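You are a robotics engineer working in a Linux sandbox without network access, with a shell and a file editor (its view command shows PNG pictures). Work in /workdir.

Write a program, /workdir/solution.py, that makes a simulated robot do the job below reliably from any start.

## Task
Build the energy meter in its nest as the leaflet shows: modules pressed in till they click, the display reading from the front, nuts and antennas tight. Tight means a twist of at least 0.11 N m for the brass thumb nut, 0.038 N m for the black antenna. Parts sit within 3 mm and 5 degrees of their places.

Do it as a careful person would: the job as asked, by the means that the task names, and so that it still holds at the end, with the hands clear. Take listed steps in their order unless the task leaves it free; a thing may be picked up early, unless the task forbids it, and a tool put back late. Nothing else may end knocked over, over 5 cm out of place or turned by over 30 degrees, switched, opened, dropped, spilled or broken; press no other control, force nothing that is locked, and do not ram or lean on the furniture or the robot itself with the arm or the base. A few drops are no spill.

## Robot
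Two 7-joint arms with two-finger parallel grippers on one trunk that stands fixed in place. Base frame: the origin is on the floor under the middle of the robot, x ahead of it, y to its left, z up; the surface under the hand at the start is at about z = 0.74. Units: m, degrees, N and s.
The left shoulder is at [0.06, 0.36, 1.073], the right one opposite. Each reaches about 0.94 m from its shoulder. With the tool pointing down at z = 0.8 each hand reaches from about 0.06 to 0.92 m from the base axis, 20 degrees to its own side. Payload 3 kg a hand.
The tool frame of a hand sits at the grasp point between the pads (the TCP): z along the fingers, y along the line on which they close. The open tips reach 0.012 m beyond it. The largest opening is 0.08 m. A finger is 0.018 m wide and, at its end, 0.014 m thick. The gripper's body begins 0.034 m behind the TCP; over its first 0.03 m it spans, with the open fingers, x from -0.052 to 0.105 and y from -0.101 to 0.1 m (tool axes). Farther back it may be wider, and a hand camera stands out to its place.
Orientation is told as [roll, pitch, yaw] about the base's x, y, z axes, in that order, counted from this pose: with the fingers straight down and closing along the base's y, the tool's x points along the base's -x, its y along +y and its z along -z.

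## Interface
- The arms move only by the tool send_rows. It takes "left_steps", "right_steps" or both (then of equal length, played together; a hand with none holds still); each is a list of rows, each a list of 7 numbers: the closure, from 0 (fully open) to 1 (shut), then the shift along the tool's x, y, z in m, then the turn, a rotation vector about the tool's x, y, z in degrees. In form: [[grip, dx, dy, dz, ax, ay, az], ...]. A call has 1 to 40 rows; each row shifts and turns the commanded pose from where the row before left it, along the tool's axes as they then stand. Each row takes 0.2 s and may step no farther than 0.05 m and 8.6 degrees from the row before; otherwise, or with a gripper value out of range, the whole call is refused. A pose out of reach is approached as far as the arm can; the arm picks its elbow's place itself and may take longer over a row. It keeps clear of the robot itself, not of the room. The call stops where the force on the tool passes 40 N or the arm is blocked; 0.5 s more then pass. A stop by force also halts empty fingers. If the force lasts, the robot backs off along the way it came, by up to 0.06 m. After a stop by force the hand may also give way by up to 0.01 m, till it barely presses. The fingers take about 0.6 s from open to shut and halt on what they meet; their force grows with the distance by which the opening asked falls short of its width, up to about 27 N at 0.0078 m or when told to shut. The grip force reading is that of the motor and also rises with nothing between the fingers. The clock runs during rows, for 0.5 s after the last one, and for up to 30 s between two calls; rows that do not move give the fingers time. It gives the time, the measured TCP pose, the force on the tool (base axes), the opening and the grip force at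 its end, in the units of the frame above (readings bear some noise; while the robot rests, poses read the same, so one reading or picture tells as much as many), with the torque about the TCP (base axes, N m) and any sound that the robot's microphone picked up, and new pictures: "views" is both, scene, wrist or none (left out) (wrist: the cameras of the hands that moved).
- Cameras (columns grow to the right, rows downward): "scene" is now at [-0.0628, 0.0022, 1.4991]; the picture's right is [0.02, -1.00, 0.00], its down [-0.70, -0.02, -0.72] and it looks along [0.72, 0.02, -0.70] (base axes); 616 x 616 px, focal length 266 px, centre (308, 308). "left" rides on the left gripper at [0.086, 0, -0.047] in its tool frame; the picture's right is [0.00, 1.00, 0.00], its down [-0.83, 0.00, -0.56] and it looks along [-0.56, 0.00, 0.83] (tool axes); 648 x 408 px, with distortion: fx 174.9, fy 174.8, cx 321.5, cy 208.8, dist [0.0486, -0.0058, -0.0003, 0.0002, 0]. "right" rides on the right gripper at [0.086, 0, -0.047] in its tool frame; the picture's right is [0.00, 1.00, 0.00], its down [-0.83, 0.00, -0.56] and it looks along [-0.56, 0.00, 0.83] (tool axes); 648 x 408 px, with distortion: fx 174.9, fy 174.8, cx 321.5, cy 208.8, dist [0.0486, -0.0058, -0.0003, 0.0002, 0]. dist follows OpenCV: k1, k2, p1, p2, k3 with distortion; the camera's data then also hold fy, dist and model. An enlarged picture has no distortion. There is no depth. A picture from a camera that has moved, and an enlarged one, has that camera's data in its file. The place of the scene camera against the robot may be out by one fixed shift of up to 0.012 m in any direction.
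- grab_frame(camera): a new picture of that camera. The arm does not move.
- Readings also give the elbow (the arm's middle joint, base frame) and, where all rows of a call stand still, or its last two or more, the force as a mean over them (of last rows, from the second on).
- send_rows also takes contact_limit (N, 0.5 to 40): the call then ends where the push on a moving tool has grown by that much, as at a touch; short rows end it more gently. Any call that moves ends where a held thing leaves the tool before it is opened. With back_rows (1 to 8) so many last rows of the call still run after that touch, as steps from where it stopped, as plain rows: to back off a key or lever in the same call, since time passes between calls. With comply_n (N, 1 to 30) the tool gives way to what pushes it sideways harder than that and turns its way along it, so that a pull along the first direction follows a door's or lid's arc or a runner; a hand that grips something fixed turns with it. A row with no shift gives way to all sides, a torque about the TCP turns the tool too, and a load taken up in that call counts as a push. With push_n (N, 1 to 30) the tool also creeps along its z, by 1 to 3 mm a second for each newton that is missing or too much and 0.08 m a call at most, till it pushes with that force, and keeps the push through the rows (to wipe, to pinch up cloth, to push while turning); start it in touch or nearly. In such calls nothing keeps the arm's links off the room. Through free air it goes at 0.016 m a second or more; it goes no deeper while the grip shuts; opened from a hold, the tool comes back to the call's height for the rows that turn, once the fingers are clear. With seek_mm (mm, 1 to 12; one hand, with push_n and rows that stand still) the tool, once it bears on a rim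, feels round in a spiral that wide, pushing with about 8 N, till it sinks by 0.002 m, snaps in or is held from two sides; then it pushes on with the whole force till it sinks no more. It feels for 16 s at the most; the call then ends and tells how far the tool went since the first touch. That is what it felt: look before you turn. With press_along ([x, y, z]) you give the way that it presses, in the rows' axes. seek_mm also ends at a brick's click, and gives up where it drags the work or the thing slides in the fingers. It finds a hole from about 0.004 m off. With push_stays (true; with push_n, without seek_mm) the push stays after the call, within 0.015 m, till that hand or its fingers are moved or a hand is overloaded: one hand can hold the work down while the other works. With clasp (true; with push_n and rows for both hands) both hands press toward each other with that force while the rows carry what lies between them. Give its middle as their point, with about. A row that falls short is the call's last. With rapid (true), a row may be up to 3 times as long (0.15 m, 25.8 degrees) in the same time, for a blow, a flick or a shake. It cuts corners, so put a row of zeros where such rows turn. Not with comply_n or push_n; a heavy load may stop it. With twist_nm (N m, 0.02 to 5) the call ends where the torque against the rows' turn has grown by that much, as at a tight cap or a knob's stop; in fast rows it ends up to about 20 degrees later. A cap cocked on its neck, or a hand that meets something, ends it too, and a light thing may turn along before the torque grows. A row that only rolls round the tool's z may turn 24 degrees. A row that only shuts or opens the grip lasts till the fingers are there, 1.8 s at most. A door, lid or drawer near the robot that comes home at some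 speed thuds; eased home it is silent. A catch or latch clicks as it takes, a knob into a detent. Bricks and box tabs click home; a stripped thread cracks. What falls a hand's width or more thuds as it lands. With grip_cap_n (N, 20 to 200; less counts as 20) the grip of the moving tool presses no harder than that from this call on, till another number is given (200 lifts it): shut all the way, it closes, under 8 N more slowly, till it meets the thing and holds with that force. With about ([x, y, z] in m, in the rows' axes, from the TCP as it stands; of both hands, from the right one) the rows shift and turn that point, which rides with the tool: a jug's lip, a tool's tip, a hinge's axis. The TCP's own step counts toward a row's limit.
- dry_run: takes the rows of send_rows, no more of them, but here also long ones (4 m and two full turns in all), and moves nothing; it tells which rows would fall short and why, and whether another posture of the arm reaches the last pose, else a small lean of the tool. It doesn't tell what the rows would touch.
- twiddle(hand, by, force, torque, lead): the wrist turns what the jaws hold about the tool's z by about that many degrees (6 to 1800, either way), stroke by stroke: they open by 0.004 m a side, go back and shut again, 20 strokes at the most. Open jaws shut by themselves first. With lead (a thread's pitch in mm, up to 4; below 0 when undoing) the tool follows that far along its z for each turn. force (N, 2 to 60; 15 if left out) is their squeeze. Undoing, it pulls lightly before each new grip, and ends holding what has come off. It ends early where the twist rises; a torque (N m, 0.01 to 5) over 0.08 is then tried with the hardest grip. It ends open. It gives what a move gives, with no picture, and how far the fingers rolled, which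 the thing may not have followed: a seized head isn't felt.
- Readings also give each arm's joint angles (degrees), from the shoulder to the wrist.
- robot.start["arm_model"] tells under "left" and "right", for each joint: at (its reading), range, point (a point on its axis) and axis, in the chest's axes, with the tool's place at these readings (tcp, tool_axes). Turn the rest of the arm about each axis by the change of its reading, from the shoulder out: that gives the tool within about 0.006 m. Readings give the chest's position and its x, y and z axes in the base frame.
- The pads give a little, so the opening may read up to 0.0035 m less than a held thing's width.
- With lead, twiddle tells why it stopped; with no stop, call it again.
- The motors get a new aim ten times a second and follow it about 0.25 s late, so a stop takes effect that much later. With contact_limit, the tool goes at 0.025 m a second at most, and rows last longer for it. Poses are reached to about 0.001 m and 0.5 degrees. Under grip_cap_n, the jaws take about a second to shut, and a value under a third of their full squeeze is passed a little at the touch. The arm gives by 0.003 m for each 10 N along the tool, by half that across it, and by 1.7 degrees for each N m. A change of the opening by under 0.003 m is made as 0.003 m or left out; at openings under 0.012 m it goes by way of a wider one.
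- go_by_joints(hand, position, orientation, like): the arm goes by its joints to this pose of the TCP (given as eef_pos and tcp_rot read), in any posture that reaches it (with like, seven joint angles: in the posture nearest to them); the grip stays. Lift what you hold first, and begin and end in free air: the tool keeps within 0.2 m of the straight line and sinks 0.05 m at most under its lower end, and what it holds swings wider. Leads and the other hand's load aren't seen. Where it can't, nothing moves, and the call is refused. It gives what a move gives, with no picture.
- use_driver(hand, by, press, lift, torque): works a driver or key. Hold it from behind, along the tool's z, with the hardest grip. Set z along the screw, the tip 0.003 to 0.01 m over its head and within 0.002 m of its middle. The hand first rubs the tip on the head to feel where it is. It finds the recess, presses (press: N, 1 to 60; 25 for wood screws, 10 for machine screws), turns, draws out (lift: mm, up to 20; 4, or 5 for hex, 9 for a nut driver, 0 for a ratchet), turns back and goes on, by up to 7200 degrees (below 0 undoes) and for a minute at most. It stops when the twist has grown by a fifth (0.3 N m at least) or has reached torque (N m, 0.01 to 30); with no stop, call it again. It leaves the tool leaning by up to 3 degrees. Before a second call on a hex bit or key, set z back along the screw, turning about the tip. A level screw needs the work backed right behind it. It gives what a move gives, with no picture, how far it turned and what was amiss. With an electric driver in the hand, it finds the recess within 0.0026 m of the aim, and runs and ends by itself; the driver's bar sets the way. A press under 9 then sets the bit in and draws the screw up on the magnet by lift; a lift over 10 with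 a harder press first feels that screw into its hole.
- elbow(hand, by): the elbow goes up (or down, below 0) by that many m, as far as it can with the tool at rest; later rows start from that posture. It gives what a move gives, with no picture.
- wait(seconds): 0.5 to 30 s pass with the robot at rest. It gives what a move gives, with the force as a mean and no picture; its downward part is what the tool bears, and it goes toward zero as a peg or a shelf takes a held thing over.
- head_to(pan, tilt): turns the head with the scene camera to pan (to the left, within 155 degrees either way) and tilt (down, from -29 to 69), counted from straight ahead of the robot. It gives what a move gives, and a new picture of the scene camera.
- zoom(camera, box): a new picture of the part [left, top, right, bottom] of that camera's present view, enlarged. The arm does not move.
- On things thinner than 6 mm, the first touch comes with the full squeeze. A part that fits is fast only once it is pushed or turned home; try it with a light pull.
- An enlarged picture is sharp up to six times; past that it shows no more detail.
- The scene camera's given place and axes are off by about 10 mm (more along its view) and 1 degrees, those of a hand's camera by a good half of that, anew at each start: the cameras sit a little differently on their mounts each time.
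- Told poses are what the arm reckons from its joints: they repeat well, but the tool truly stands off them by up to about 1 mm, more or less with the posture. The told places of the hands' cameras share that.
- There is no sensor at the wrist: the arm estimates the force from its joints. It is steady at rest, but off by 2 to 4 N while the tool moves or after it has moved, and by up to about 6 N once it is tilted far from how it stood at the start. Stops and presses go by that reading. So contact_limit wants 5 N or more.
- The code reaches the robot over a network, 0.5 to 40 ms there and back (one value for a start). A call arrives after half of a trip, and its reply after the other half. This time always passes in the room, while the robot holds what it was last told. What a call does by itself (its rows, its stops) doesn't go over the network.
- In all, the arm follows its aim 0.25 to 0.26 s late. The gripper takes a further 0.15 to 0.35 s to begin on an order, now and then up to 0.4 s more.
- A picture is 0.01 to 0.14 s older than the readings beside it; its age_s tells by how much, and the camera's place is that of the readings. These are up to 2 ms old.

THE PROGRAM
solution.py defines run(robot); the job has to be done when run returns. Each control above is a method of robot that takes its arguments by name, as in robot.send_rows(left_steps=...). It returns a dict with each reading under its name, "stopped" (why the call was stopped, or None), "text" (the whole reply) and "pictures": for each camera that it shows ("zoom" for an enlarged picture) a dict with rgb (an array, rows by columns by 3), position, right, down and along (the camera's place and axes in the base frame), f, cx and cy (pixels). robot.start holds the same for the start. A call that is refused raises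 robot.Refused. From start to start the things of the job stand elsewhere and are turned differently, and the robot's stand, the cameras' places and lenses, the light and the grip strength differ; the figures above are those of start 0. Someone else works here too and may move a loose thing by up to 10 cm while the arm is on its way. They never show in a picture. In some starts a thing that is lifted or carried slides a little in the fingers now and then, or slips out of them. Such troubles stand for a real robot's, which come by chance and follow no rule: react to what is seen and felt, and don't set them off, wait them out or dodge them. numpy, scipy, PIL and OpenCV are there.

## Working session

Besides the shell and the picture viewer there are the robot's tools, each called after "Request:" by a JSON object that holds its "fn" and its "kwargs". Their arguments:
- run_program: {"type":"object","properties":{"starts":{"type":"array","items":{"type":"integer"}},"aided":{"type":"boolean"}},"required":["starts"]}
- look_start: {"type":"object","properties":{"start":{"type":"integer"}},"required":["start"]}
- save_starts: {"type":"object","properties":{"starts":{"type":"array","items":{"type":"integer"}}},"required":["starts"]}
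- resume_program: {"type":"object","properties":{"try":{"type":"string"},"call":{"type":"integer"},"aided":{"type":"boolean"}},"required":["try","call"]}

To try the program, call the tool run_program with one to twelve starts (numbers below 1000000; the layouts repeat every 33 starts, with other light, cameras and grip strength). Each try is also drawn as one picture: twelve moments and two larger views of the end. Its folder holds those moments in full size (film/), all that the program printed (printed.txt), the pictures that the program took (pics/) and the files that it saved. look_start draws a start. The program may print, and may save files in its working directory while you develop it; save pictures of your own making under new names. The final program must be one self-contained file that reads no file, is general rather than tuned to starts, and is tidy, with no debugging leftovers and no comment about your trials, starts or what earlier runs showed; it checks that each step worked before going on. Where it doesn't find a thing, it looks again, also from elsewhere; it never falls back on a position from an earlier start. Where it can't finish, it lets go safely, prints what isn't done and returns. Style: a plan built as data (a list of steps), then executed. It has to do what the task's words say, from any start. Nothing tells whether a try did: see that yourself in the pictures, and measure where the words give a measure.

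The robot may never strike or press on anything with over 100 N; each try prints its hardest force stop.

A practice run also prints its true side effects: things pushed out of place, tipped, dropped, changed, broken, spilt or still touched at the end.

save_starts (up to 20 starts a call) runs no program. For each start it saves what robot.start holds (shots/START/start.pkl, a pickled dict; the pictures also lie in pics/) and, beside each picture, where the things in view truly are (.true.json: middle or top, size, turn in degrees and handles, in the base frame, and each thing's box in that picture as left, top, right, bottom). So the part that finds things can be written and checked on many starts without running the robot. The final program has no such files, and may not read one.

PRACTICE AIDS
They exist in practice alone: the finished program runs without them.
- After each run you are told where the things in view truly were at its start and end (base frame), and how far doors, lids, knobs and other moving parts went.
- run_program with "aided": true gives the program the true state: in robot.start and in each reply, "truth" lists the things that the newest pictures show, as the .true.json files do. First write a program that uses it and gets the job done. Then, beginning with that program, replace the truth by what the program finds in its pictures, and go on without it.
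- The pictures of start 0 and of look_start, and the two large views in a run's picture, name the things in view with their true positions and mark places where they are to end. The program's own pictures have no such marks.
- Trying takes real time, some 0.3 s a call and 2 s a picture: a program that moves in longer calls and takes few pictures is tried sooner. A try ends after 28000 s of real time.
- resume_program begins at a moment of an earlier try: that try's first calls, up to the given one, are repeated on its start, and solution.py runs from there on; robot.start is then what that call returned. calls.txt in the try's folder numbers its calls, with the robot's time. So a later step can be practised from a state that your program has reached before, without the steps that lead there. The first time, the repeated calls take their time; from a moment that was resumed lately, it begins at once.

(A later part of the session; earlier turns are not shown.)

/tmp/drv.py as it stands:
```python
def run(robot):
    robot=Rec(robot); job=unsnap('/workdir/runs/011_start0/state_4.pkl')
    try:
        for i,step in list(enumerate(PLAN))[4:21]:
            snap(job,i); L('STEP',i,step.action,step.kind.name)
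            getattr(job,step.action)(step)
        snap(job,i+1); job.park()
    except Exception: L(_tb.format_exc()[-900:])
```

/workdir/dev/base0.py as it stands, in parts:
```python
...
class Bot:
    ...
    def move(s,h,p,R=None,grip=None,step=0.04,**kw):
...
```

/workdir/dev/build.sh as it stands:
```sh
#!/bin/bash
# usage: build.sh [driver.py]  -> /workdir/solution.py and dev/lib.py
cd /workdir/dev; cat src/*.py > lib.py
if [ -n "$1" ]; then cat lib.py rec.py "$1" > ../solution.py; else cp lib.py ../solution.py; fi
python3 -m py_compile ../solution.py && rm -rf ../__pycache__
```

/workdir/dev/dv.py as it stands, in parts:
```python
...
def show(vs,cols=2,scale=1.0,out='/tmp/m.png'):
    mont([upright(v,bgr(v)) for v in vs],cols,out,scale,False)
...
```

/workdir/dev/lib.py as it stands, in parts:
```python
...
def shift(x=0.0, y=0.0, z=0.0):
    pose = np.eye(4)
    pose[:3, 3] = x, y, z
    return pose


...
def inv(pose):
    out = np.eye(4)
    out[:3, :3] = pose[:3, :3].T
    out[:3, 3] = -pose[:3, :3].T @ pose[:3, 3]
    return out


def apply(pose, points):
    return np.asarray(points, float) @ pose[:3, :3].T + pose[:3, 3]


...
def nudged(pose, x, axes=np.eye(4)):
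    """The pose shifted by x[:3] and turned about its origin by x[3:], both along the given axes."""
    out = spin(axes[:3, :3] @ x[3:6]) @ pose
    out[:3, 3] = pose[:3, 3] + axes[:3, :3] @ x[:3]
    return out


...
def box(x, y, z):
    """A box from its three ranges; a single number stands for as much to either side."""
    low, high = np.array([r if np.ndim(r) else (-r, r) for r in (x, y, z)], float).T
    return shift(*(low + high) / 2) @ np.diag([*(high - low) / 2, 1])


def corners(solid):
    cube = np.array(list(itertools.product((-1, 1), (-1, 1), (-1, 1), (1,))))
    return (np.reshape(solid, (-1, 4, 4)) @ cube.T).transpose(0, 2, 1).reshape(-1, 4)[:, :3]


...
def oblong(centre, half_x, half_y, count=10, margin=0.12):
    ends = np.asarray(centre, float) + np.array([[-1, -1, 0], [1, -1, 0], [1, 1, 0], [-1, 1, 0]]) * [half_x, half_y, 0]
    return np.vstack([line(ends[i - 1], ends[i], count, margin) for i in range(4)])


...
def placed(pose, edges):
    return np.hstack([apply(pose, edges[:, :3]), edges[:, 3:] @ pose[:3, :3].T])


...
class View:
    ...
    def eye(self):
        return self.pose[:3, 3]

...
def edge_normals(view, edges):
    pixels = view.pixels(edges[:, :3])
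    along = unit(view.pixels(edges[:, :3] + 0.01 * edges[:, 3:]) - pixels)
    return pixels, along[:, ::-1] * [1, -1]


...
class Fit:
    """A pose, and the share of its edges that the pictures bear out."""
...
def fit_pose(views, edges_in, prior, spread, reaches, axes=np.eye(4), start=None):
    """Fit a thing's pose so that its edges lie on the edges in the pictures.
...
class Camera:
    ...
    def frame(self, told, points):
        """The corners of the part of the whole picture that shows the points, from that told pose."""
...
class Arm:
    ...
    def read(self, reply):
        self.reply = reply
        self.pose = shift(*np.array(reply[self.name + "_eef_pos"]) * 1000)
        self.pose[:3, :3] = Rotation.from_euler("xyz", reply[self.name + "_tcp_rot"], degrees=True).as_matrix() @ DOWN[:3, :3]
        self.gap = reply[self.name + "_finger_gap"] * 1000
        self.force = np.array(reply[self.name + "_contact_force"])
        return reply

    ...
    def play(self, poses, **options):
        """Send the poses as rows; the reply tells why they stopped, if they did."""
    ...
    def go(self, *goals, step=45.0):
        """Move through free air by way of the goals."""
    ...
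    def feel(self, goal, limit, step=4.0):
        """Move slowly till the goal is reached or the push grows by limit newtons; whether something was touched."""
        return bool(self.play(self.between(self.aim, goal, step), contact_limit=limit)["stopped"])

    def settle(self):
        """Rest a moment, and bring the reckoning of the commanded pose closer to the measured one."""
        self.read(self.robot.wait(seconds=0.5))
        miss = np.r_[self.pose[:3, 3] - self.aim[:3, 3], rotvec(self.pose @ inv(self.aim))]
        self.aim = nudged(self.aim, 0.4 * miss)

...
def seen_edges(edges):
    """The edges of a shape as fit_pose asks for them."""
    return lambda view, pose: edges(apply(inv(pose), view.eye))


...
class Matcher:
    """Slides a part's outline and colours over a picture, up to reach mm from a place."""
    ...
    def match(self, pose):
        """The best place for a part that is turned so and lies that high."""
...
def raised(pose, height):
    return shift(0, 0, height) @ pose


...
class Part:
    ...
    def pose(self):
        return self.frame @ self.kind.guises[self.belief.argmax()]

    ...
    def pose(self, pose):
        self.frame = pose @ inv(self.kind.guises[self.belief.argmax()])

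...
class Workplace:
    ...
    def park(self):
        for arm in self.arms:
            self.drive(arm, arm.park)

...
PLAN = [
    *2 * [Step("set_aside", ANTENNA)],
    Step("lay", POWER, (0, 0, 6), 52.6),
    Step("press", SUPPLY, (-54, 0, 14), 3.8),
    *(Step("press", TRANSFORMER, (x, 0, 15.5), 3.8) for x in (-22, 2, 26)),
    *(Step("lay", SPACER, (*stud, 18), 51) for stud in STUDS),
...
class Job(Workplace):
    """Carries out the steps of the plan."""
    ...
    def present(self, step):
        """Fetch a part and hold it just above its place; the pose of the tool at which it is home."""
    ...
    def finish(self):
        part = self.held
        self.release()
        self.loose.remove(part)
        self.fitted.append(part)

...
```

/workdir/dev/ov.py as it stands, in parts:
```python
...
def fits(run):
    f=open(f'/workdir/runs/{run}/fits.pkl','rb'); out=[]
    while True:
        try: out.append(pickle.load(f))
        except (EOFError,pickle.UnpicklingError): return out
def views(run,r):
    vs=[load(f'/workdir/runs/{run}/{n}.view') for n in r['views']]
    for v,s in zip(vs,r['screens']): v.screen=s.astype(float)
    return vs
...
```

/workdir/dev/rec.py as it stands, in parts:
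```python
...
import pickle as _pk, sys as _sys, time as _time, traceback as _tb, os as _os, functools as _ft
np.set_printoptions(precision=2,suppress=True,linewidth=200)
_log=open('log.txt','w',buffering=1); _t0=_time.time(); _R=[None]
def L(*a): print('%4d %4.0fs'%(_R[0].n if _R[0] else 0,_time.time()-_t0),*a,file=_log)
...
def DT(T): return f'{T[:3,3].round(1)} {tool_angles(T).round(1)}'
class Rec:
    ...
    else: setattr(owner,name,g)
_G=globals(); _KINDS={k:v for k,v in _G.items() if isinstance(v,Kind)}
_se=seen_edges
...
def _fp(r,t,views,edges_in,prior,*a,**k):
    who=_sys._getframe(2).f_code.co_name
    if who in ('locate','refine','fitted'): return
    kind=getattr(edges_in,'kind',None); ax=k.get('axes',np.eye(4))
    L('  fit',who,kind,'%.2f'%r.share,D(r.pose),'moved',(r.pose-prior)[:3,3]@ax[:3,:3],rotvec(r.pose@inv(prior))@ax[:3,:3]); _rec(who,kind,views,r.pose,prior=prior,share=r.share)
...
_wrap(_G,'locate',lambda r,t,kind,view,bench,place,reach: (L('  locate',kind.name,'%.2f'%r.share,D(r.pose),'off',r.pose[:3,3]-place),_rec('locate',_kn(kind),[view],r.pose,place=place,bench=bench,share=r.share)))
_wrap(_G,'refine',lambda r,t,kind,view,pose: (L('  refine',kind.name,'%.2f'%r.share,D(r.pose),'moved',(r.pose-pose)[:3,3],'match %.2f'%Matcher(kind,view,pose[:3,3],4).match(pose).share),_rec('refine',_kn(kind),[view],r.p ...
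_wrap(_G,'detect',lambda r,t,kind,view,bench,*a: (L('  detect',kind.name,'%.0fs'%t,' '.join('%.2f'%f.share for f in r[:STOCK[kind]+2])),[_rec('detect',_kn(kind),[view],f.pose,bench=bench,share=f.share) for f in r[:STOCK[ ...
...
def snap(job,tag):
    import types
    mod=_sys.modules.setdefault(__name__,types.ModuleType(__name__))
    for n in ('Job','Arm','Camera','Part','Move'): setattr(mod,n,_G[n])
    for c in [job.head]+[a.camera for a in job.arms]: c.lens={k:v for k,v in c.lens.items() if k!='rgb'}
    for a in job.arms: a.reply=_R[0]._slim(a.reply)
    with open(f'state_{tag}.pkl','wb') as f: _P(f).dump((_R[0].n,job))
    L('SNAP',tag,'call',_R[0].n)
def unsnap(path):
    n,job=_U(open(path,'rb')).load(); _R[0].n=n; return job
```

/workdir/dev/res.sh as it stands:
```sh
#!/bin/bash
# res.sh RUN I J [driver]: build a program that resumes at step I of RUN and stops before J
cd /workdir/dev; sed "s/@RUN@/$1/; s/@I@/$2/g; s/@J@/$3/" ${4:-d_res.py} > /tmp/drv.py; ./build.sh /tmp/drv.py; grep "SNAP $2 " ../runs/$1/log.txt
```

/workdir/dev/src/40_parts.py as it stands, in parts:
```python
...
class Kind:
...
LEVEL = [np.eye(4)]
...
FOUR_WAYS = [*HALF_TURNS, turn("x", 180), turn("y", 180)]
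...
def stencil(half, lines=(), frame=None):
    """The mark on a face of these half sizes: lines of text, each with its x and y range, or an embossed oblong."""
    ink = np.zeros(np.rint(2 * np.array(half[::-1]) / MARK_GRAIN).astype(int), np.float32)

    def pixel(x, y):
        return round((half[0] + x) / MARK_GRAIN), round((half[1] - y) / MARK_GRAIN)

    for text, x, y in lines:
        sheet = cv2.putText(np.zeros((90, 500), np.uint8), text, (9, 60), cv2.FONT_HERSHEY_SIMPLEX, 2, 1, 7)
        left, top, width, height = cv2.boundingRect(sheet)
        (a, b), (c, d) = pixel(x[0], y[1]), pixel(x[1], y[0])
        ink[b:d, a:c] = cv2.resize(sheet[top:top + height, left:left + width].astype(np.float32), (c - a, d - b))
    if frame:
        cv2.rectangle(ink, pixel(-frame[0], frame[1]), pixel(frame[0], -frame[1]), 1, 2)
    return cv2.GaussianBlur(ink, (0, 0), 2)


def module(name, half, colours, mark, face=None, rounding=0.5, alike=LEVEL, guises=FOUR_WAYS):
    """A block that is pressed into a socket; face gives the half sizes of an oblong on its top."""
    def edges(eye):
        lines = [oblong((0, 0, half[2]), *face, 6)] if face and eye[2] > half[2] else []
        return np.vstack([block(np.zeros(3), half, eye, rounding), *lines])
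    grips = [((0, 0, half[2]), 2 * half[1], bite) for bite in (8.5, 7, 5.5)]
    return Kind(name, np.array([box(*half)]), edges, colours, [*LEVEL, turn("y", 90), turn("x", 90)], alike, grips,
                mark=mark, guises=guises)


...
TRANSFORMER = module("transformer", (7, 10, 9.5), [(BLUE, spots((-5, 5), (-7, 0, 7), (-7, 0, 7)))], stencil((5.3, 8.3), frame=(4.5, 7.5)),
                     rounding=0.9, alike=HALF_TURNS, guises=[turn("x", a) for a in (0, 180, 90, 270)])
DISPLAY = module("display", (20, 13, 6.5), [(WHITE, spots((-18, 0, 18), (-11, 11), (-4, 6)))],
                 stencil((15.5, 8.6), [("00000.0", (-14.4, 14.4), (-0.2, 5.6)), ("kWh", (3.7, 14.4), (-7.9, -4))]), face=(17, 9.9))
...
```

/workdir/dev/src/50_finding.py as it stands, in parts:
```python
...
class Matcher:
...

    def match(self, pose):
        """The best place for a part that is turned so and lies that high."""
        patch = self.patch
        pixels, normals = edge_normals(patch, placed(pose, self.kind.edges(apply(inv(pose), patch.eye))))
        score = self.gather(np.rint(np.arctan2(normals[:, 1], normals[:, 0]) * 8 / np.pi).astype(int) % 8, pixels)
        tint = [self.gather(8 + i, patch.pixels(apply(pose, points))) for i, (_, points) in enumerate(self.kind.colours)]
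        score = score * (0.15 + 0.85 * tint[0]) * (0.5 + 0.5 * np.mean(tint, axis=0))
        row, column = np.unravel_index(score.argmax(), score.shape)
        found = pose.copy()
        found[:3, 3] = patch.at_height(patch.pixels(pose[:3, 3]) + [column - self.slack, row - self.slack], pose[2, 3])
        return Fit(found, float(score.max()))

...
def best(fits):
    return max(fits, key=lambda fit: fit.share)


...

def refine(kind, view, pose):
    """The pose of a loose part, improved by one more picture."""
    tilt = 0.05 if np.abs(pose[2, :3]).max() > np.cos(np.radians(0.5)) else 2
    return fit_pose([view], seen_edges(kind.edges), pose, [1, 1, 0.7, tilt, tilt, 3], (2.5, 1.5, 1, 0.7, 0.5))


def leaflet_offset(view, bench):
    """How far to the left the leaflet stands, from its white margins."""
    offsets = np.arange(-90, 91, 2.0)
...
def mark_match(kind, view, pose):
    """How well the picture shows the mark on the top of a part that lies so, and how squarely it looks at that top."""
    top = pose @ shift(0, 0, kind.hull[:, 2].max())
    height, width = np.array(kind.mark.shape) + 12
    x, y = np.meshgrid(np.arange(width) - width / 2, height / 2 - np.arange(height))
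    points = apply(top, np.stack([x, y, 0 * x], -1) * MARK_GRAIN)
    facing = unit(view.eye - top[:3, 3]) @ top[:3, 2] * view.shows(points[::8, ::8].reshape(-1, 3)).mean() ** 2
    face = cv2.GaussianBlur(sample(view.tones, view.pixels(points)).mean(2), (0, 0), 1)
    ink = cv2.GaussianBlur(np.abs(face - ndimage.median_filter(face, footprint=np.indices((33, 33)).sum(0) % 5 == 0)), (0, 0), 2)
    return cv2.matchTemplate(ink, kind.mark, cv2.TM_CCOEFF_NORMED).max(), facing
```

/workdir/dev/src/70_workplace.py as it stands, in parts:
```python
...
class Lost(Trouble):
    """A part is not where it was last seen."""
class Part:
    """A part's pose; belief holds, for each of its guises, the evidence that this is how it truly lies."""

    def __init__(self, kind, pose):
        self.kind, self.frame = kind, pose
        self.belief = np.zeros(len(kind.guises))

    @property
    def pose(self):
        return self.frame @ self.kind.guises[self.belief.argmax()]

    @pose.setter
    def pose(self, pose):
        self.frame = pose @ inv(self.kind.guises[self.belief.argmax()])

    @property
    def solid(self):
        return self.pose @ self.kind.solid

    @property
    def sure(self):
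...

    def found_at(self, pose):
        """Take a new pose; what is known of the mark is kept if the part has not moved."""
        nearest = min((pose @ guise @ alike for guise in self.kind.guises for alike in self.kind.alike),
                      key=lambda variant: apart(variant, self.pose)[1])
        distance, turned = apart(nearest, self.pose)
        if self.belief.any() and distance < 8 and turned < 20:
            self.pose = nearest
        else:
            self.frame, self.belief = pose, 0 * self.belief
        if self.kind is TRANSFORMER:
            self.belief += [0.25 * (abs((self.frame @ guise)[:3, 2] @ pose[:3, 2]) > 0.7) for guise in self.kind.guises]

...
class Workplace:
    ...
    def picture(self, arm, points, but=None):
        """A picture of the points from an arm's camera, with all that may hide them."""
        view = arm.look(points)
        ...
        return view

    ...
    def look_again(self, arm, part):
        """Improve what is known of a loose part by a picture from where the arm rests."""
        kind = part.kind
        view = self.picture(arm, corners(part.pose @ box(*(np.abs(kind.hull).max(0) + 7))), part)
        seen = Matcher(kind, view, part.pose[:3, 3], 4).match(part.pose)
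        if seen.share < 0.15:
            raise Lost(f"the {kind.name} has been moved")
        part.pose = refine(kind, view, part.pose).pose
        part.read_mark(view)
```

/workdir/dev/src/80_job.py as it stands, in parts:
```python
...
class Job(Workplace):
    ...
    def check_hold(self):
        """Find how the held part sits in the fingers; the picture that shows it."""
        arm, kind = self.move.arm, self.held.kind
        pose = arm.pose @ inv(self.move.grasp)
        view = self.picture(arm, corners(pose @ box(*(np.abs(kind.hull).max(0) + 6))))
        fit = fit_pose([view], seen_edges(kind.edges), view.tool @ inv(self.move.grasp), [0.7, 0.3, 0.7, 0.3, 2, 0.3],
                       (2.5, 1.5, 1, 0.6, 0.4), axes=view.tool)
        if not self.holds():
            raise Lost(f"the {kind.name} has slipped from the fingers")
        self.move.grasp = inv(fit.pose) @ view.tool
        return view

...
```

```bash
cd /workdir/dev; cat ../runs/013_start0/log.txt | cut -c1-220 | head -50; ./p ov.py 012_start0,013_start0 5 300 TRANSFORMER
```

```text
 116    0s SNAP 4 call 116
 116    0s STEP 4 press transformer
 119    6s   locate transformer 0.75 [778.9  34.5 754.6] y-14.6 t90.0 off [-2.48 -0.16  4.93]
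 119    6s   mark [[0.19, -0.56], [0.04, 0.47], [0.06, -0.35], [0.26, 0.23]] [ 0.25 -0.08  0.    0.  ]
 122   16s   refine transformer 0.88 [780.5  35.  754.8] y8.7 t90.0 moved [1.54 0.55 0.19] match 0.71
 122   16s   mark [[0.24, 0.26], [0.24, -0.37], [0.18, -0.09], [0.25, -0.04]] [ 0.25 -0.08  0.    0.  ]
 125   23s   refine transformer 0.95 [780.5  33.3 754.3] y45.4 t90.0 moved [ 0.05 -1.68 -0.57] match 0.70
 125   24s   mark [[0.13, -0.69], [0.14, 0.61], [0.18, 0.35], [0.09, -0.45]] [ 0.25 -0.63 -0.12  0.  ]
 128   29s   refine transformer 0.85 [779.7  34.7 754. ] y71.2 t90.0 moved [-0.87  1.41 -0.24] match 0.87
 128   29s   mark [[0.11, -0.56], [0.04, 0.47], [0.08, -0.6], [0.25, 0.52]] [ 0.25 -0.96 -0.12 -0.11]
 128   44s   plan 14s right [777.2  33.3 766.4] [-148.6   24.     0. ] > [ 438.4 -128.1  759.1] [120.  24.  -0.] w 20.0 last False cost 5.5
 131   63s   refine transformer 0.83 [780.2  35.  754. ] y70.5 t90.0 moved [ 0.58  0.25 -0.06] match 0.67
 131   63s   mark [[0.41, 0.3], [0.14, -0.41], [0.03, -0.09], [0.2, -0.04]] [ 0.34 -0.96 -0.12 -0.11]
 139   75s   fit check_hold TRANSFORMER 0.88 [ 440.3 -130.5  765.4] y107.1 t90.4 moved [ 0.82 -0.02  0.47] [ 0.   -0.54 -0.01]
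 140   78s    . send_rows {'contact_limit': 6} [ 438.  -128.3  760.2] F [-1.2, -1.3, 4.8] gap 19.3 
 146   95s   locate transformer 0.51 [ 439.  -132.4  746.8] y80.8 t90.0 off [-1.   -1.23 -0.76]
 146   95s   mark [[0.21, -0.31], [0.15, 0.19], [0.15, 0.41], [0.18, -0.51]] [ 0.59 -0.71 -0.36 -0.11]
 146   99s   plan 4s right [ 445.5 -143.7  755.6] [119.5 -35.    0. ] > [ 435.4 -123.   762.2] [120.  55.   0.] w 20.0 last False cost 3.9
 150  110s   refine transformer 1.00 [ 440.5 -131.7  746.4] y-52.9 t90.0 moved [ 1.45  0.64 -0.42] match 0.51
 150  110s   mark [[0.62, 0.93], [0.1, -0.95], [0.24, -0.08], [0.2, -0.07]] [ 3.49 -0.71 -0.36 -0.11]
 158  123s   fit check_hold TRANSFORMER 0.50 [ 439.1 -129.2  768.7] y-60.1 t0.3 moved [-0.06 -0.   -0.09] [ 0.03  0.13 -0.02]
 159  127s    . send_rows {'contact_limit': 6} [ 435.3 -122.8  763.4] F [0.2, -0.5, 1.5] gap 19.3 stopped in row 12 (right hand): the force on the tool changed by as much as was asked; the commanded pose now lies on the 
 165  140s   locate transformer 0.48 [ 438.6 -131.6  749.8] y120.8 t90.0 off [-1.37 -0.85 -1.07]
 165  140s   mark [[0.59, 0.84], [-0.09, -0.87], [0.12, 0.4], [0.03, -0.5]] [ 5.79 -0.71 -0.34  0.14]
 165  140s   plan 0s left [ 438.6 -131.6  762.8] [-59.2  -0.   -0. ] > [645.2  11.4 785.2] [-89.9  -0.1  -0. ] w 20.0 last True cost 1.1
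 168  144s   refine transformer 0.98 [ 438.7 -131.1  749.8] y-59.7 t0.0 moved [ 0.17  0.48 -0.  ] match 0.91
 168  145s   mark [[0.57, 0.77], [0.09, -0.82], [0.1, -0.05], [0.09, -0.09]] [ 7.68 -0.71 -0.34  0.14]
 176  159s   fit check_hold TRANSFORMER 0.89 [645.1  11.9 779.9] y-90.1 t0.9 moved [0.34 0.   0.57] [ 0.    1.07 -0.  ]
 177  160s   fit present POWER 0.83 [645.7 -10.7 763.7] y-90.0 t0.1 moved [ 0.39 -0.07  0.25] [-0.02  0.02 -0.1 ]
 180  167s    . send_rows {'contact_limit': 7} [646.5  10.8 789.5] F [-0.8, 0.2, 0.0] gap 19.3 stopped in row 10 (left hand): the force on the tool changed by as much as was asked; the commanded pose now lies on the row'
 182  180s    . send_rows {'push_n': 25} [646.1  10.2 788. ] F [-8.9, 5.0, 24.1] gap 19.3 heard: snap
 186  189s SNAP 5 call 186
 186  189s STEP 5 press transformer
 190  197s   locate transformer 0.76 [ 634.  -285.   754.7] y5.4 t90.0 off [2.69 1.24 0.02]
 190  197s   mark [[0.12, 0.14], [0.09, -0.26], [0.14, -0.58], [0.19, 0.49]] [ 0.25  0.25  0.   -0.28]
 193  202s   refine transformer 0.92 [ 634.2 -284.1  755. ] y11.1 t90.0 moved [0.2  0.91 0.26] match 0.87
 193  203s   mark [[0.13, 0.52], [0.08, -0.6], [0.15, -0.08], [0.12, -0.04]] [-0.16  0.25  0.   -0.28]
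 196  210s   refine transformer 0.75 [ 635.1 -284.   754.7] y10.6 t90.0 moved [ 0.96  0.06 -0.22] match 0.86
 196  211s   mark [[0.15, -0.78], [0.16, 0.73], [0.08, -0.07], [0.1, -0.06]] [-0.16 -0.47  0.   -0.28]
 199  215s   refine transformer 0.47 [ 635.3 -284.2  754.6] y-11.8 t90.0 moved [ 0.19 -0.17 -0.13] match 0.57
 199  215s   mark [[0.24, -0.28], [0.09, 0.16], [0.19, 0.69], [0.22, -0.75]] [-0.16 -0.47 -0.52 -0.28]
 202  222s   refine transformer 0.94 [ 634.5 -285.2  754.6] y10.2 t90.0 moved [-0.81 -1.05 -0.01] match 0.87
 202  222s   mark [[0.06, -0.07], [-0.0, -0.05], [0.13, -0.6], [0.14, 0.51]] [-0.16 -0.47 -0.52 -0.67]
 202  234s   plan 12s right [ 638.6 -283.4  764.5] [24.2 12.   0. ] > [ 444.3 -130.5  756.5] [-0. 12. -0.] w 19.0 last False cost 5.5
 205  245s   refine transformer 1.00 [ 634.7 -285.4  755.5] y0.7 t90.0 moved [ 0.21 -0.2   0.91] match 0.84
 205  246s   mark [[0.01, -0.09], [0.09, -0.05], [0.14, -0.55], [0.14, 0.45]] [-0.16 -0.47 -0.52 -0.98]
 213  259s   fit check_hold TRANSFORMER 0.97 [ 440.  -130.1  766.3] y-167.9 t90.1 moved [0.03 0.06 0.04] [0.   0.57 0.  ]
 214  263s    . send_rows {'contact_limit': 6} [ 445.7 -129.5  757.2] F [-0.7, -1.2, 0.9] gap 18.2 stopped in row 13 (right hand): the force on the tool changed by as much as was asked; the commanded pose now lies on the
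 220  274s   locate transformer 0.54 [ 441.3 -131.4  747. ] y20.0 t90.0 off [ 0.85 -1.66 -0.44]
 220  274s   mark [[0.04, -0.07], [0.2, -0.05], [0.18, -0.57], [0.14, 0.48]] [ 0.09 -0.22 -0.52 -1.32]
123
```

View /tmp/m.png

```text
read_image /tmp/m.png failed: ret.returncode=1, ret.stderr=b'convert: the picture is 1515x7575 pixels; each side may be at most 4096\n'
```

```bash
cd /workdir/dev; ./p ov.py 013_start0 6 250 TRANSFORMER 116-222 raw
```

```text
20
```

View /tmp/m.png

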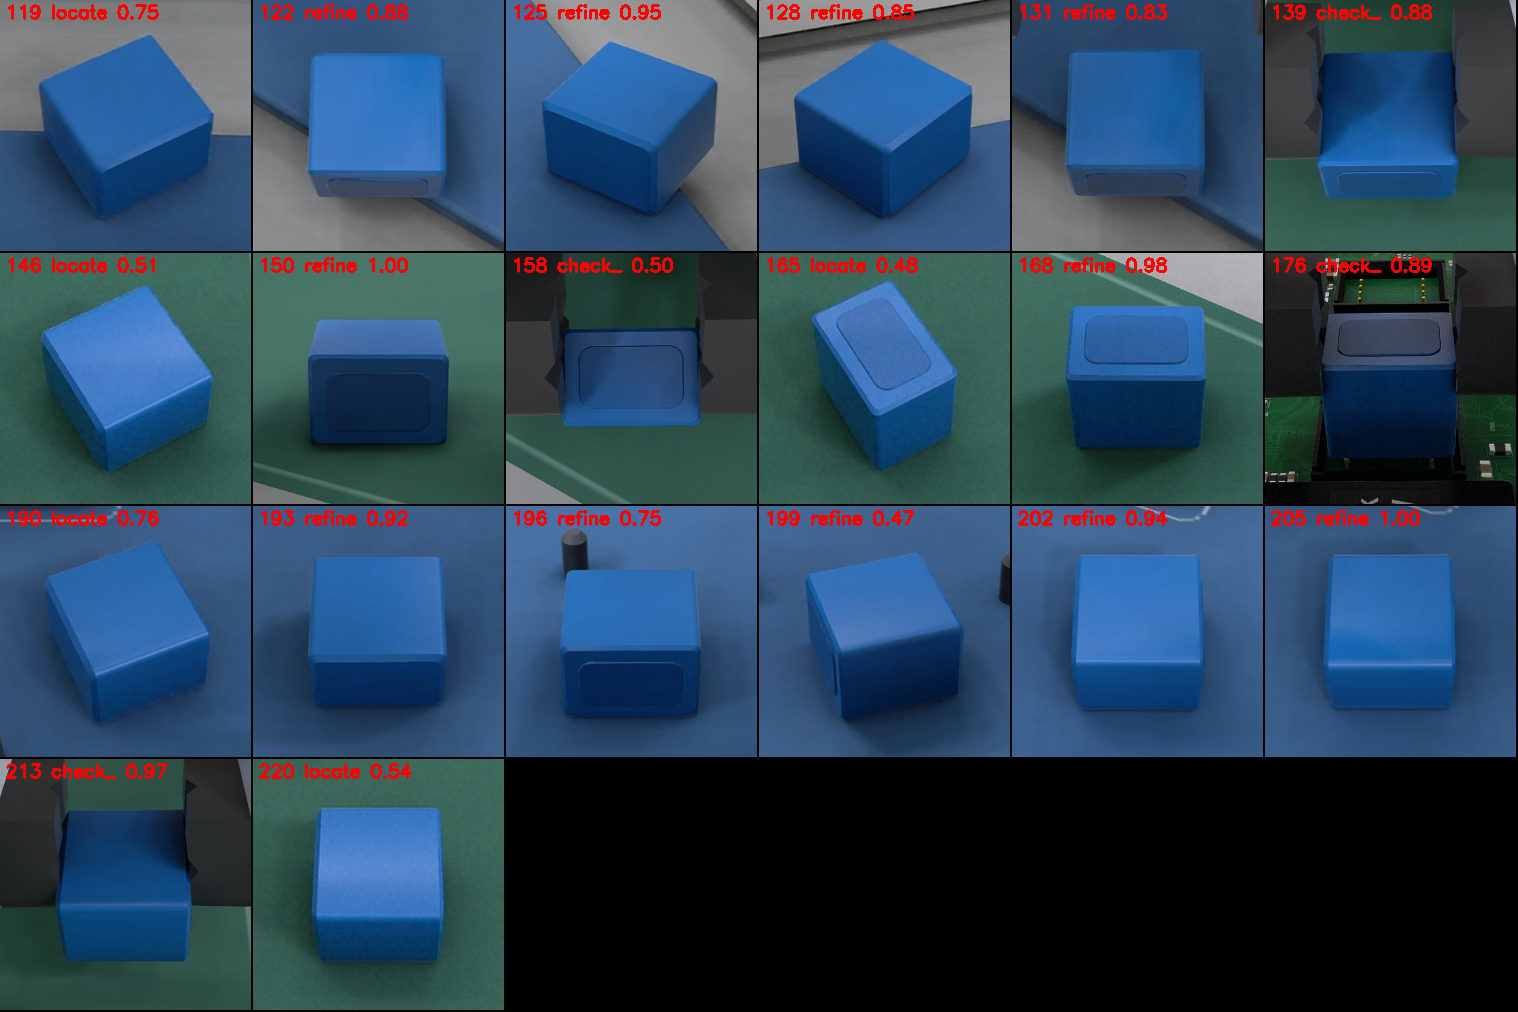

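```bash
cd /workdir/dev; cat > t_ref.py <<'E'
from ov import *
import time
rng=np.random.default_rng(0)
def new_refine(kind,view,pose,reaches):
    seen=Matcher(kind,view,pose[:3,3],4).match(pose)
    tilt = 0.05 if np.abs(pose[2, :3]).max() > np.cos(np.radians(0.5)) else 2
    return seen,fit_pose([view], seen_edges(kind.edges), pose, [2, 2, 1, tilt, tilt, 3], reaches,start=seen.pose)
for run in sys.argv[1].split(','):
  for r in fits(run):
    if r['tag'] not in('refine','check_hold') or r['kind'] not in sys.argv[2].split(','): continue
    if len(sys.argv)>3 and not int(sys.argv[3])<=r['n']<=int(sys.argv[4]): continue
    v=views(run,r)[0]; k=getattr(lib,r['kind']); out=[]
    for reaches in [(1.2,.8,.5,.4),(1.5,1,.7,.5)]:
        P=[];S=[];M=[]
        for i in range(8):
            p=nudged(r['prior'],np.r_[rng.uniform(-2,2,2),0,0,0,rng.uniform(-2,2)])
            s,f=new_refine(k,v,p,reaches); P.append((f.pose-r['prior'])[:3,3]); S.append(f.share); M.append(s.share)
        out.append(f'{np.median(P,0)} sd {np.std(P,0).max():.2f} sh {min(S):.2f}-{max(S):.2f}')
    print(r['n'],r['tag'][:5],r['kind'][:5],'old',(r['pose']-r['prior'])[:3,3],'m %.2f'%np.median(M),*out,sep=' | ')
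E
./p t_ref.py 013_start0 TRANSFORMER 116 222
```

```text
122 | refin | TRANS | old | [1.54 0.55 0.19] | m 0.67 | [1.69 0.69 0.45] sd 0.09 sh 0.85-0.92 | [1.77 0.71 0.55] sd 0.04 sh 0.94-0.96
125 | refin | TRANS | old | [ 0.05 -1.68 -0.57] | m 0.71 | [-0.03 -1.89 -0.41] sd 0.08 sh 0.87-0.95 | [ 0.   -1.84 -0.45] sd 0.08 sh 0.93-0.95
128 | refin | TRANS | old | [-0.87  1.41 -0.24] | m 0.86 | [-1.32  1.62  0.1 ] sd 0.14 sh 0.83-0.93 | [-1.23  1.57  0.05] sd 0.15 sh 0.83-0.93
131 | refin | TRANS | old | [ 0.58  0.25 -0.06] | m 0.69 | [ 0.59  0.23 -0.01] sd 0.15 sh 0.63-0.85 | [0.61 0.26 0.02] sd 0.03 sh 0.81-0.94
139 | check | TRANS | old | [ 0.48 -0.81 -0.1 ] | m 0.83 | [ 0.49 -1.07  0.25] sd 0.11 sh 0.83-0.92 | [ 0.48 -1.06  0.26] sd 0.08 sh 0.90-0.97
150 | refin | TRANS | old | [ 1.45  0.64 -0.42] | m 0.52 | [ 1.4   0.74 -0.47] sd 0.06 sh 0.92-0.92 | [ 1.47  0.61 -0.42] sd 0.06 sh 0.96-0.98
158 | check | TRANS | old | [-0.05  0.09  0.  ] | m 0.64 | [ 0.08  0.55 -0.12] sd 0.63 sh 0.58-1.00 | [-0.27  0.36 -0.14] sd 0.83 sh 0.58-1.00
168 | refin | TRANS | old | [ 0.17  0.48 -0.  ] | m 0.91 | [0.14 0.51 0.05] sd 0.07 sh 0.88-0.94 | [ 0.2   0.46 -0.02] sd 0.09 sh 0.98-1.00
176 | check | TRANS | old | [ 0.    0.34 -0.57] | m 0.43 | [-0.2   1.28 -0.98] sd 0.48 sh 0.60-0.84 | [ 0.01  1.7  -0.76] sd 0.52 sh 0.60-0.89
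193 | refin | TRANS | old | [0.2  0.91 0.26] | m 0.86 | [0.16 1.03 0.48] sd 0.06 sh 0.94-0.94 | [0.15 1.03 0.48] sd 0.06 sh 0.92-0.94
196 | refin | TRANS | old | [ 0.96  0.06 -0.22] | m 0.87 | [ 1.66 -1.73 -0.53] sd 0.08 sh 0.85-0.92 | [ 1.69 -1.81 -0.46] sd 0.10 sh 0.92-0.94
199 | refin | TRANS | old | [ 0.19 -0.17 -0.13] | m 0.56 | [ 0.92 -0.21 -0.15] sd 0.66 sh 0.62-0.77 | [ 0.31 -0.39 -0.53] sd 0.74 sh 0.57-0.73
202 | refin | TRANS | old | [-0.81 -1.05 -0.01] | m 0.87 | [-1.   -1.22  0.35] sd 0.07 sh 0.94-0.98 | [-1.11 -1.28  0.53] sd 0.05 sh 1.00-1.00
205 | refin | TRANS | old | [ 0.21 -0.2   0.91] | m 0.84 | [ 0.11 -0.25  1.11] sd 0.02 sh 1.00-1.00 | [ 0.11 -0.26  1.11] sd 0.08 sh 0.96-1.00
213 | check | TRANS | old | [-0.04  0.06 -0.04] | m 0.84 | [-0.1   0.08  0.04] sd 0.11 sh 0.85-0.90 | [-0.05  0.11 -0.03] sd 0.21 sh 0.93-1.00
```

```bash
cd /workdir/dev; python3 - <<'E'
import re
def sub(f,a,b):
    s=open(f).read(); assert a in s,(f,a); open(f,'w').write(s.replace(a,b))
sub('src/40_parts.py','''        cv2.rectangle(ink, pixel(-frame[0], frame[1]), pixel(frame[0], -frame[1]), 1, 2)
''','''        a = np.radians(np.arange(5, 360, 10))
        ring = np.c_[np.cos(a), np.sin(a)]
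        cv2.polylines(ink, [np.array([pixel(*p) for p in 1.6 * ring + np.sign(ring) * (np.array(frame) - 1.6)])], True, 1, 2)
''')
sub('src/40_parts.py','''def module(name, half, colours, mark, face=None, rounding=0.5, alike=LEVEL, guises=FOUR_WAYS):
    """A block that is pressed into a socket; face gives the half sizes of an oblong on its top."""
    def edges(eye):
        lines = [oblong((0, 0, half[2]), *face, 6)] if face and eye[2] > half[2] else []
''','''def module(name, half, colours, mark, face=None, rounding=0.5, alike=LEVEL, guises=FOUR_WAYS):
    """A block that is pressed into a socket; face gives the half sizes of an oblong on its top."""
    def edges(eye):
        lines = [oblong((0, 0, half[2]), *face, 6, 0.2)] if face and eye[2] > half[2] + 0.15 * np.hypot(*eye[:2]) else []
''')
sub('src/40_parts.py','''DISPLAY = module(''','''MARKED = {TRANSFORMER: module("transformer", (7, 10, 9.5), TRANSFORMER.colours, None, face=(4.5, 7.5), rounding=0.9)}
DISPLAY = module(''')
sub('src/50_finding.py','''        pixels, normals = edge_normals(patch, placed(pose, self.kind.edges(apply(inv(pose), patch.eye))))
''','''        edges = placed(pose, self.kind.edges(apply(inv(pose), patch.eye)))
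        pixels, normals = edge_normals(patch, edges if shown is None else edges[shown(edges[:, :3])])
''')
sub('src/50_finding.py','def match(self, pose):','def match(self, pose, shown=None):')
sub('src/50_finding.py','''def refine(kind, view, pose):
    """The pose of a loose part, improved by one more picture."""
    tilt = 0.05 if np.abs(pose[2, :3]).max() > np.cos(np.radians(0.5)) else 2
    return fit_pose([view], seen_edges(kind.edges), pose, [1, 1, 0.7, tilt, tilt, 3], (2.5, 1.5, 1, 0.7, 0.5))
''','''def refine(kind, view, pose):
    """The pose of a loose part, improved by one more picture."""
    tilt = 0.05 if np.abs(pose[2, :3]).max() > np.cos(np.radians(0.5)) else 2
    matcher = Matcher(kind, view, pose[:3, 3], 4)
    seen = matcher.match(pose)
    reaches = [2.5 * matcher.grain] * kind.flat + [1.5, 1, 0.7, 0.5]
    return Fit(fit_pose([view], seen_edges(kind.edges), pose, [2, 2, 1, tilt, tilt, 3], reaches, start=seen.pose).pose, seen.share)
''')
sub('src/50_finding.py','np.array(kind.mark.shape) + 12','np.array(kind.mark.shape) + 20')
sub('src/70_workplace.py','''        seen = Matcher(kind, view, part.pose[:3, 3], 4).match(part.pose)
        if seen.share < 0.15:
            raise Lost(f"the {kind.name} has been moved")
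        part.pose = refine(kind, view, part.pose).pose
''','''        fit = refine(part.look, view, part.pose)
        if fit.share < 0.15:
            raise Lost(f"the {kind.name} has been moved")
        part.pose = fit.pose
''')
sub('src/70_workplace.py','''    def found_at(''','''    @property
    def look(self):
        """The kind with all the edges that the part is known to show."""
        return MARKED.get(self.kind, self.kind) if self.sure else self.kind

    def found_at(''')
sub('src/80_job.py','''        arm, kind = self.move.arm, self.held.kind
        pose = arm.pose @ inv(self.move.grasp)
        view = self.picture(arm, corners(pose @ box(*(np.abs(kind.hull).max(0) + 6))))
        fit = fit_pose([view], seen_edges(kind.edges), view.tool @ inv(self.move.grasp), [0.7, 0.3, 0.7, 0.3, 2, 0.3],
                       (2.5, 1.5, 1, 0.6, 0.4), axes=view.tool)
''','''        arm, kind = self.move.arm, self.held.look
        view = self.picture(arm, corners(arm.pose @ inv(self.move.grasp) @ box(*(np.abs(kind.hull).max(0) + 6))))
        pose = view.tool @ inv(self.move.grasp)
        starts = [nudged(pose, np.array([x, 0, 0, 0, 0, 0]), view.tool) for x in (0, -1.5, 1.5)]
        fit = best(fit_pose([view], seen_edges(kind.edges), pose, [0.7, 0.3, 0.7, 0.3, 2, 0.3], (1.5, 1, 0.6, 0.4), view.tool, start)
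                   for start in starts)
''')
sub('rec.py',"_KINDS={k:v for k,v in _G.items() if isinstance(v,Kind)}","_KINDS={k:v for k,v in _G.items() if isinstance(v,Kind)}; _KINDS['PLATED']=MARKED[TRANSFORMER]")
sub('rec.py',",'match %.2f'%Matcher(kind,view,pose[:3,3],4).match(pose).share),","),")
sub('rec.py',"if who in ('locate','refine','fitted'): return","if who in ('locate','refine','fitted'): return\n    if who=='<genexpr>': who='check_hold'")
sub('rec.py',"ax=k.get('axes',np.eye(4))","ax=k.get('axes',a[2] if len(a)>2 else np.eye(4))")
sub('dv.py',"np.set_printoptions","lib.PLATED=MARKED[TRANSFORMER]\nnp.set_printoptions")
E
./build.sh; cat > t_mk.py <<'E'
from ov import *
for r in fits('013_start0'):
    if r['kind']=='TRANSFORMER' and r['tag']=='refine' and 116<=r['n']<=330:
        v=views('013_start0',r)[0]; p=refine(TRANSFORMER,v,r['prior']).pose
        print(r['n'],[np.round(mark_match(TRANSFORMER,v,p@g),2).tolist() for g in TRANSFORMER.guises if mark_match(TRANSFORMER,v,p@g)[1]>.2])
E
./p t_mk.py
```

```text
122 [[0.32, 0.26]]
125 [[0.15, 0.62], [0.18, 0.34]]
128 [[0.1, 0.47], [0.19, 0.52]]
131 [[0.43, 0.3]]
150 [[0.67, 0.93]]
168 [[0.64, 0.77]]
193 [[0.26, 0.52]]
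196 [[0.62, 0.72]]
199 [[0.18, 0.69]]
202 [[0.13, 0.51]]
205 [[0.12, 0.45]]
223 [[0.1, 0.91]]
```

```bash
cd /workdir/dev; cat > d_exp.py <<'E'
OFF={5:(2,1,0),6:(1.2,0,0)}
def press(self, step):
    home = self.present(step); arm = self.move.arm
    off=OFF.get(self.i,(0,0,0)); L('home',DT(home),'off',off)
    home=shift(*off)@home
    arm.go(raised(home,step.entry+3)); arm.settle()
    arm.feel(raised(home, 0), 7, step=1)
    arm.settle(); L('touch',arm.pose[:3,3]-home[:3,3],arm.force)
    if self.i==5: arm.play([arm.aim] * 3, push_n=25, seek_mm=4)
    else: arm.play([arm.aim] * 15, push_n=25)
    L('pushed',arm.pose[:3,3]-home[:3,3],arm.force,arm.reply.get('heard'))
    if not arm.reply.get('heard'):
        arm.play([arm.aim] * 3, push_n=25, seek_mm=4); L('pushed',arm.pose[:3,3]-home[:3,3],arm.force,arm.reply.get('heard'))
    arm.play([raised(arm.aim, h) for h in (4, 9, 13, 13)])
    arm.settle(); L('backed',arm.pose[:3,3]-home[:3,3],arm.force)
    arm.aim = arm.pose.copy()
    self.finish()
Job.press=press
def run(robot):
    robot=Rec(robot); job=unsnap('/workdir/runs/@RUN@/state_@I@.pkl')
    try:
        for i,step in list(enumerate(PLAN))[@I@:@J@]:
            snap(job,i); L('STEP',i,step.action,step.kind.name); job.i=i
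            getattr(job,step.action)(step)
        snap(job,i+1); job.park()
    except Exception: L(_tb.format_exc()[-900:])
E
./res.sh 013_start0 5 21 d_exp.py
```

```text
 186  189s SNAP 5 call 186
```

Request:
{"fn": "resume_program", "kwargs": {"try": "013_start0", "call": 186}}

```text
start 0: the program ran to its end; ended at 510 s after 69 calls; force stops 0; side effects: none; picture: runs/015_start0/film.png
truly, at the start (base frame, m): green power board middle [0.735, 0.22, 0.765], turned -90.0 degrees; purple logic board middle [0.599, 0.212, 0.76], turned 33.0 degrees; white meter cover middle [0.505, 0.0, 0.753], turned 59.0 degrees; cream spacer middle [0.473, -0.211, 0.752], turned -94.0 degrees; cream spacer middle [0.835, -0.285, 0.752], turned 55.0 degrees; cream spacer middle [0.674, -0.352, 0.76], turned -150.0 degrees; cream spacer middle [0.714, -0.331, 0.76], turned -146.0 degrees; black supply module middle [0.747, -0.175, 0.756], turned -90.0 degrees; blue transformer middle [0.781, 0.034, 0.755], turned 16.0 degrees; blue transformer middle [0.545, -0.375, 0.749], turned -119.0 degrees; blue transformer middle [0.635, -0.286, 0.755], turned 115.0 degrees; display module middle [0.674, -0.176, 0.754], turned -54.0 degrees; brown radio module middle [0.68, -0.265, 0.754], turned -90.0 degrees; brass thumb nut middle [0.56, -0.165, 0.754], turned -90.0 degrees; brass thumb nut middle [0.56, -0.217, 0.754], turned -90.0 degrees; brass thumb nut middle [0.56, -0.269, 0.754], turned -90.0 degrees
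truly, at the end (base frame, m): green power board middle [0.646, -0.01, 0.77], turned -90.0 degrees; purple logic board middle [0.599, 0.212, 0.76], turned 33.0 degrees; white meter cover middle [0.505, 0.0, 0.753], turned 59.0 degrees; cream spacer middle [0.473, -0.211, 0.752], turned -94.0 degrees; cream spacer middle [0.674, -0.352, 0.76], turned -150.0 degrees; cream spacer middle [0.714, -0.331, 0.76], turned -146.0 degrees; black supply module middle [0.646, 0.044, 0.772], turned -90.0 degrees; blue transformer middle [0.646, 0.012, 0.773], turned 90.0 degrees; blue transformer middle [0.545, -0.375, 0.749], turned -119.0 degrees; blue transformer middle [0.646, -0.012, 0.773], turned 90.0 degrees; display module middle [0.674, -0.176, 0.754], turned -54.0 degrees; brown radio module middle [0.68, -0.265, 0.754], turned -90.0 degrees; brass thumb nut middle [0.56, -0.165, 0.754], turned -90.0 degrees; brass thumb nut middle [0.56, -0.217, 0.754], turned -90.0 degrees; brass thumb nut middle [0.56, -0.269, 0.754], turned -90.0 degrees; brass thumb nut middle [0.56, -0.321, 0.754], turned -90.0 degrees
```

```bash
cd /workdir/dev; grep -v "  mark\|refine" ../runs/015_start0/log.txt | cut -c1-420 | tail -42
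```

```text
 207  237s   fit check_hold PLATED 0.82 [ 439.7 -130.8  764.6] y-156.1 t90.0 moved [ 0.04 -0.14  0.48] [-0.08  0.14  0.06]
 207  237s   fit check_hold PLATED 0.82 [ 439.7 -130.8  764.6] y-156.3 t90.0 moved [ 0.04 -0.14  0.48] [-0.08  0.13  0.06]
 208  241s    . send_rows {'contact_limit': 6} [ 441.1 -128.7  759. ] F [0.6, -0.6, 3.2] gap 18.2 
 214  253s   locate transformer 0.52 [ 439.3 -131.2  747.1] y88.7 t90.0 off [-0.2  -0.83  0.54]
 214  258s   plan 4s left [ 445.7 -142.6  755.8] [119.7 -35.    0. ] > [ 432.2 -134.9  762.2] [-150.   55.    0.] w 20.0 last False cost 3.8
 225  292s   fit check_hold PLATED 0.77 [ 439.1 -129.9  769.1] y30.0 t0.3 moved [ 0.5  -0.15  0.01] [ 0.04  0.06 -0.05]
 225  292s   fit check_hold PLATED 0.77 [ 439.1 -129.9  769.2] y30.0 t0.3 moved [ 0.52 -0.15 -0.01] [ 0.04  0.04 -0.06]
 225  292s   fit check_hold PLATED 0.77 [ 439.1 -129.9  769.1] y30.0 t0.3 moved [ 0.5  -0.15  0.01] [ 0.04  0.08 -0.06]
 226  296s    . send_rows {'contact_limit': 6} [ 432.6 -134.4  762. ] F [0.2, -1.6, 0.8] gap 19.3 stopped in row 13 (left hand): the force on the tool changed by as much as was asked; the commanded pose now lies on the row's line, as far along as the tool got
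 231  308s   locate transformer 0.42 [ 440.1 -130.6  749.4] y30.1 t0.0 off [ 0.14 -0.06 -0.58]
 231  309s   plan 0s left [ 440.1 -130.6  762.4] [30.1  0.  -0. ] > [645.3 -12.6 785.2] [-89.9  -0.1  -0. ] w 20.0 last True cost 1.1
 242  332s   fit check_hold PLATED 0.60 [644.8 -12.7 780.4] y-89.8 t0.4 moved [0.03 0.27 0.02] [-0.01 -0.09  0.03]
 242  332s   fit check_hold PLATED 0.52 [644.7 -12.8 780.6] y-89.7 t0.5 moved [-0.07  0.17 -0.14] [ 0.   -0.17  0.01]
 242  332s   fit check_hold PLATED 0.67 [644.8 -12.6 780.1] y-89.8 t1.0 moved [0.19 0.27 0.34] [ 0.   -0.78  0.03]
 243  333s   fit present POWER 0.89 [646.  -10.9 763.8] y-89.9 t0.1 moved [ 0.68 -0.27  0.36] [-0.07  0.01 -0.02]
 245  337s home [646.  -13.  786.2] [-90.1   0.9  -0.1] off (2, 1, 0)
 248  345s    . send_rows {'contact_limit': 7} [647.9 -12.2 792.5] F [0.6, 0.1, 0.3] gap 18.8 stopped in row 6 (left hand): the force on the tool changed by as much as was asked; the commanded pose now lies on the row's line, as far along as the tool got
 249  347s touch [-0.12 -0.15  6.33] [ 0.8 -0.2 -0.3]
 250  356s    . send_rows {'push_n': 25, 'seek_mm': 4} [646.3 -12.4 789. ] F [-1.7, 0.0, 0.9] gap 18.8 the left tool went since the first touch: [-0.0017, -0.0001, -0.0035]|heard: snap|stopped in row 3 (left hand): it sank and bears again, or is held from two sides; the commanded pose is now the measured one
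 250  356s pushed [-1.72 -0.35  2.83] [-1.7  0.   0.9] snap
 252  362s backed [-1.42 -0.25 15.13] [-0.4 -0.3 -0.5]
 254  366s SNAP 6 call 254
 254  366s STEP 6 press transformer
 255  370s    . send_rows {} [440.  356.3 960.4] F [0.3, 1.0, -0.7] gap 25.8 the left forearm leant on something, up to 147 N|hardest press of base, trunk or arm so far: 147 N|stops so far: 1|stopped in row 14 (left hand): the arm was blocked; the commanded pose is now the measured one
 255  370s py", line 1352, in fetch
    self.inspect(part)
    ~~~~~~~~~~~~^^^^^^
  File "solution.py", line 1283, in inspect
    arm = self.visit(arms, place, distance, 0, 45 if kind is ANTENNA else 28, part)
  File "solution.py", line 1218, in visit
    self.travel(arm, pose)
    ~~~~~~~~~~~^^^^^^^^^^^
  File "solution.py", line 1194, in travel
    self.drive(other, other.park)
    ~~~~~~~~~~^^^^^^^^^^^^^^^^^^^
  File "solution.py", line 1201, in drive
    arm.go(*route(arm, goal, np.concatenate([HAND, fingers(arm.gap), *load]), self.obstacles()))
    ~~~~~~^^^^^^^^^^^^^^^^^^^^^^^^^^^^^^^^^^^^^^^^^^^^^^^^^^^^^^^^^^^^^^^^^^^^^^^^^^^^^^^^^^^^^^
  File "solution.py", line 518, in go
    raise Trouble(f"the {self.name} arm was stopped: {self.reply['stopped']}")
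<run_path>.Trouble: the left arm was stopped: stopped in row 14 (left hand): the arm was blocked; the commanded pose is now the measured one
```

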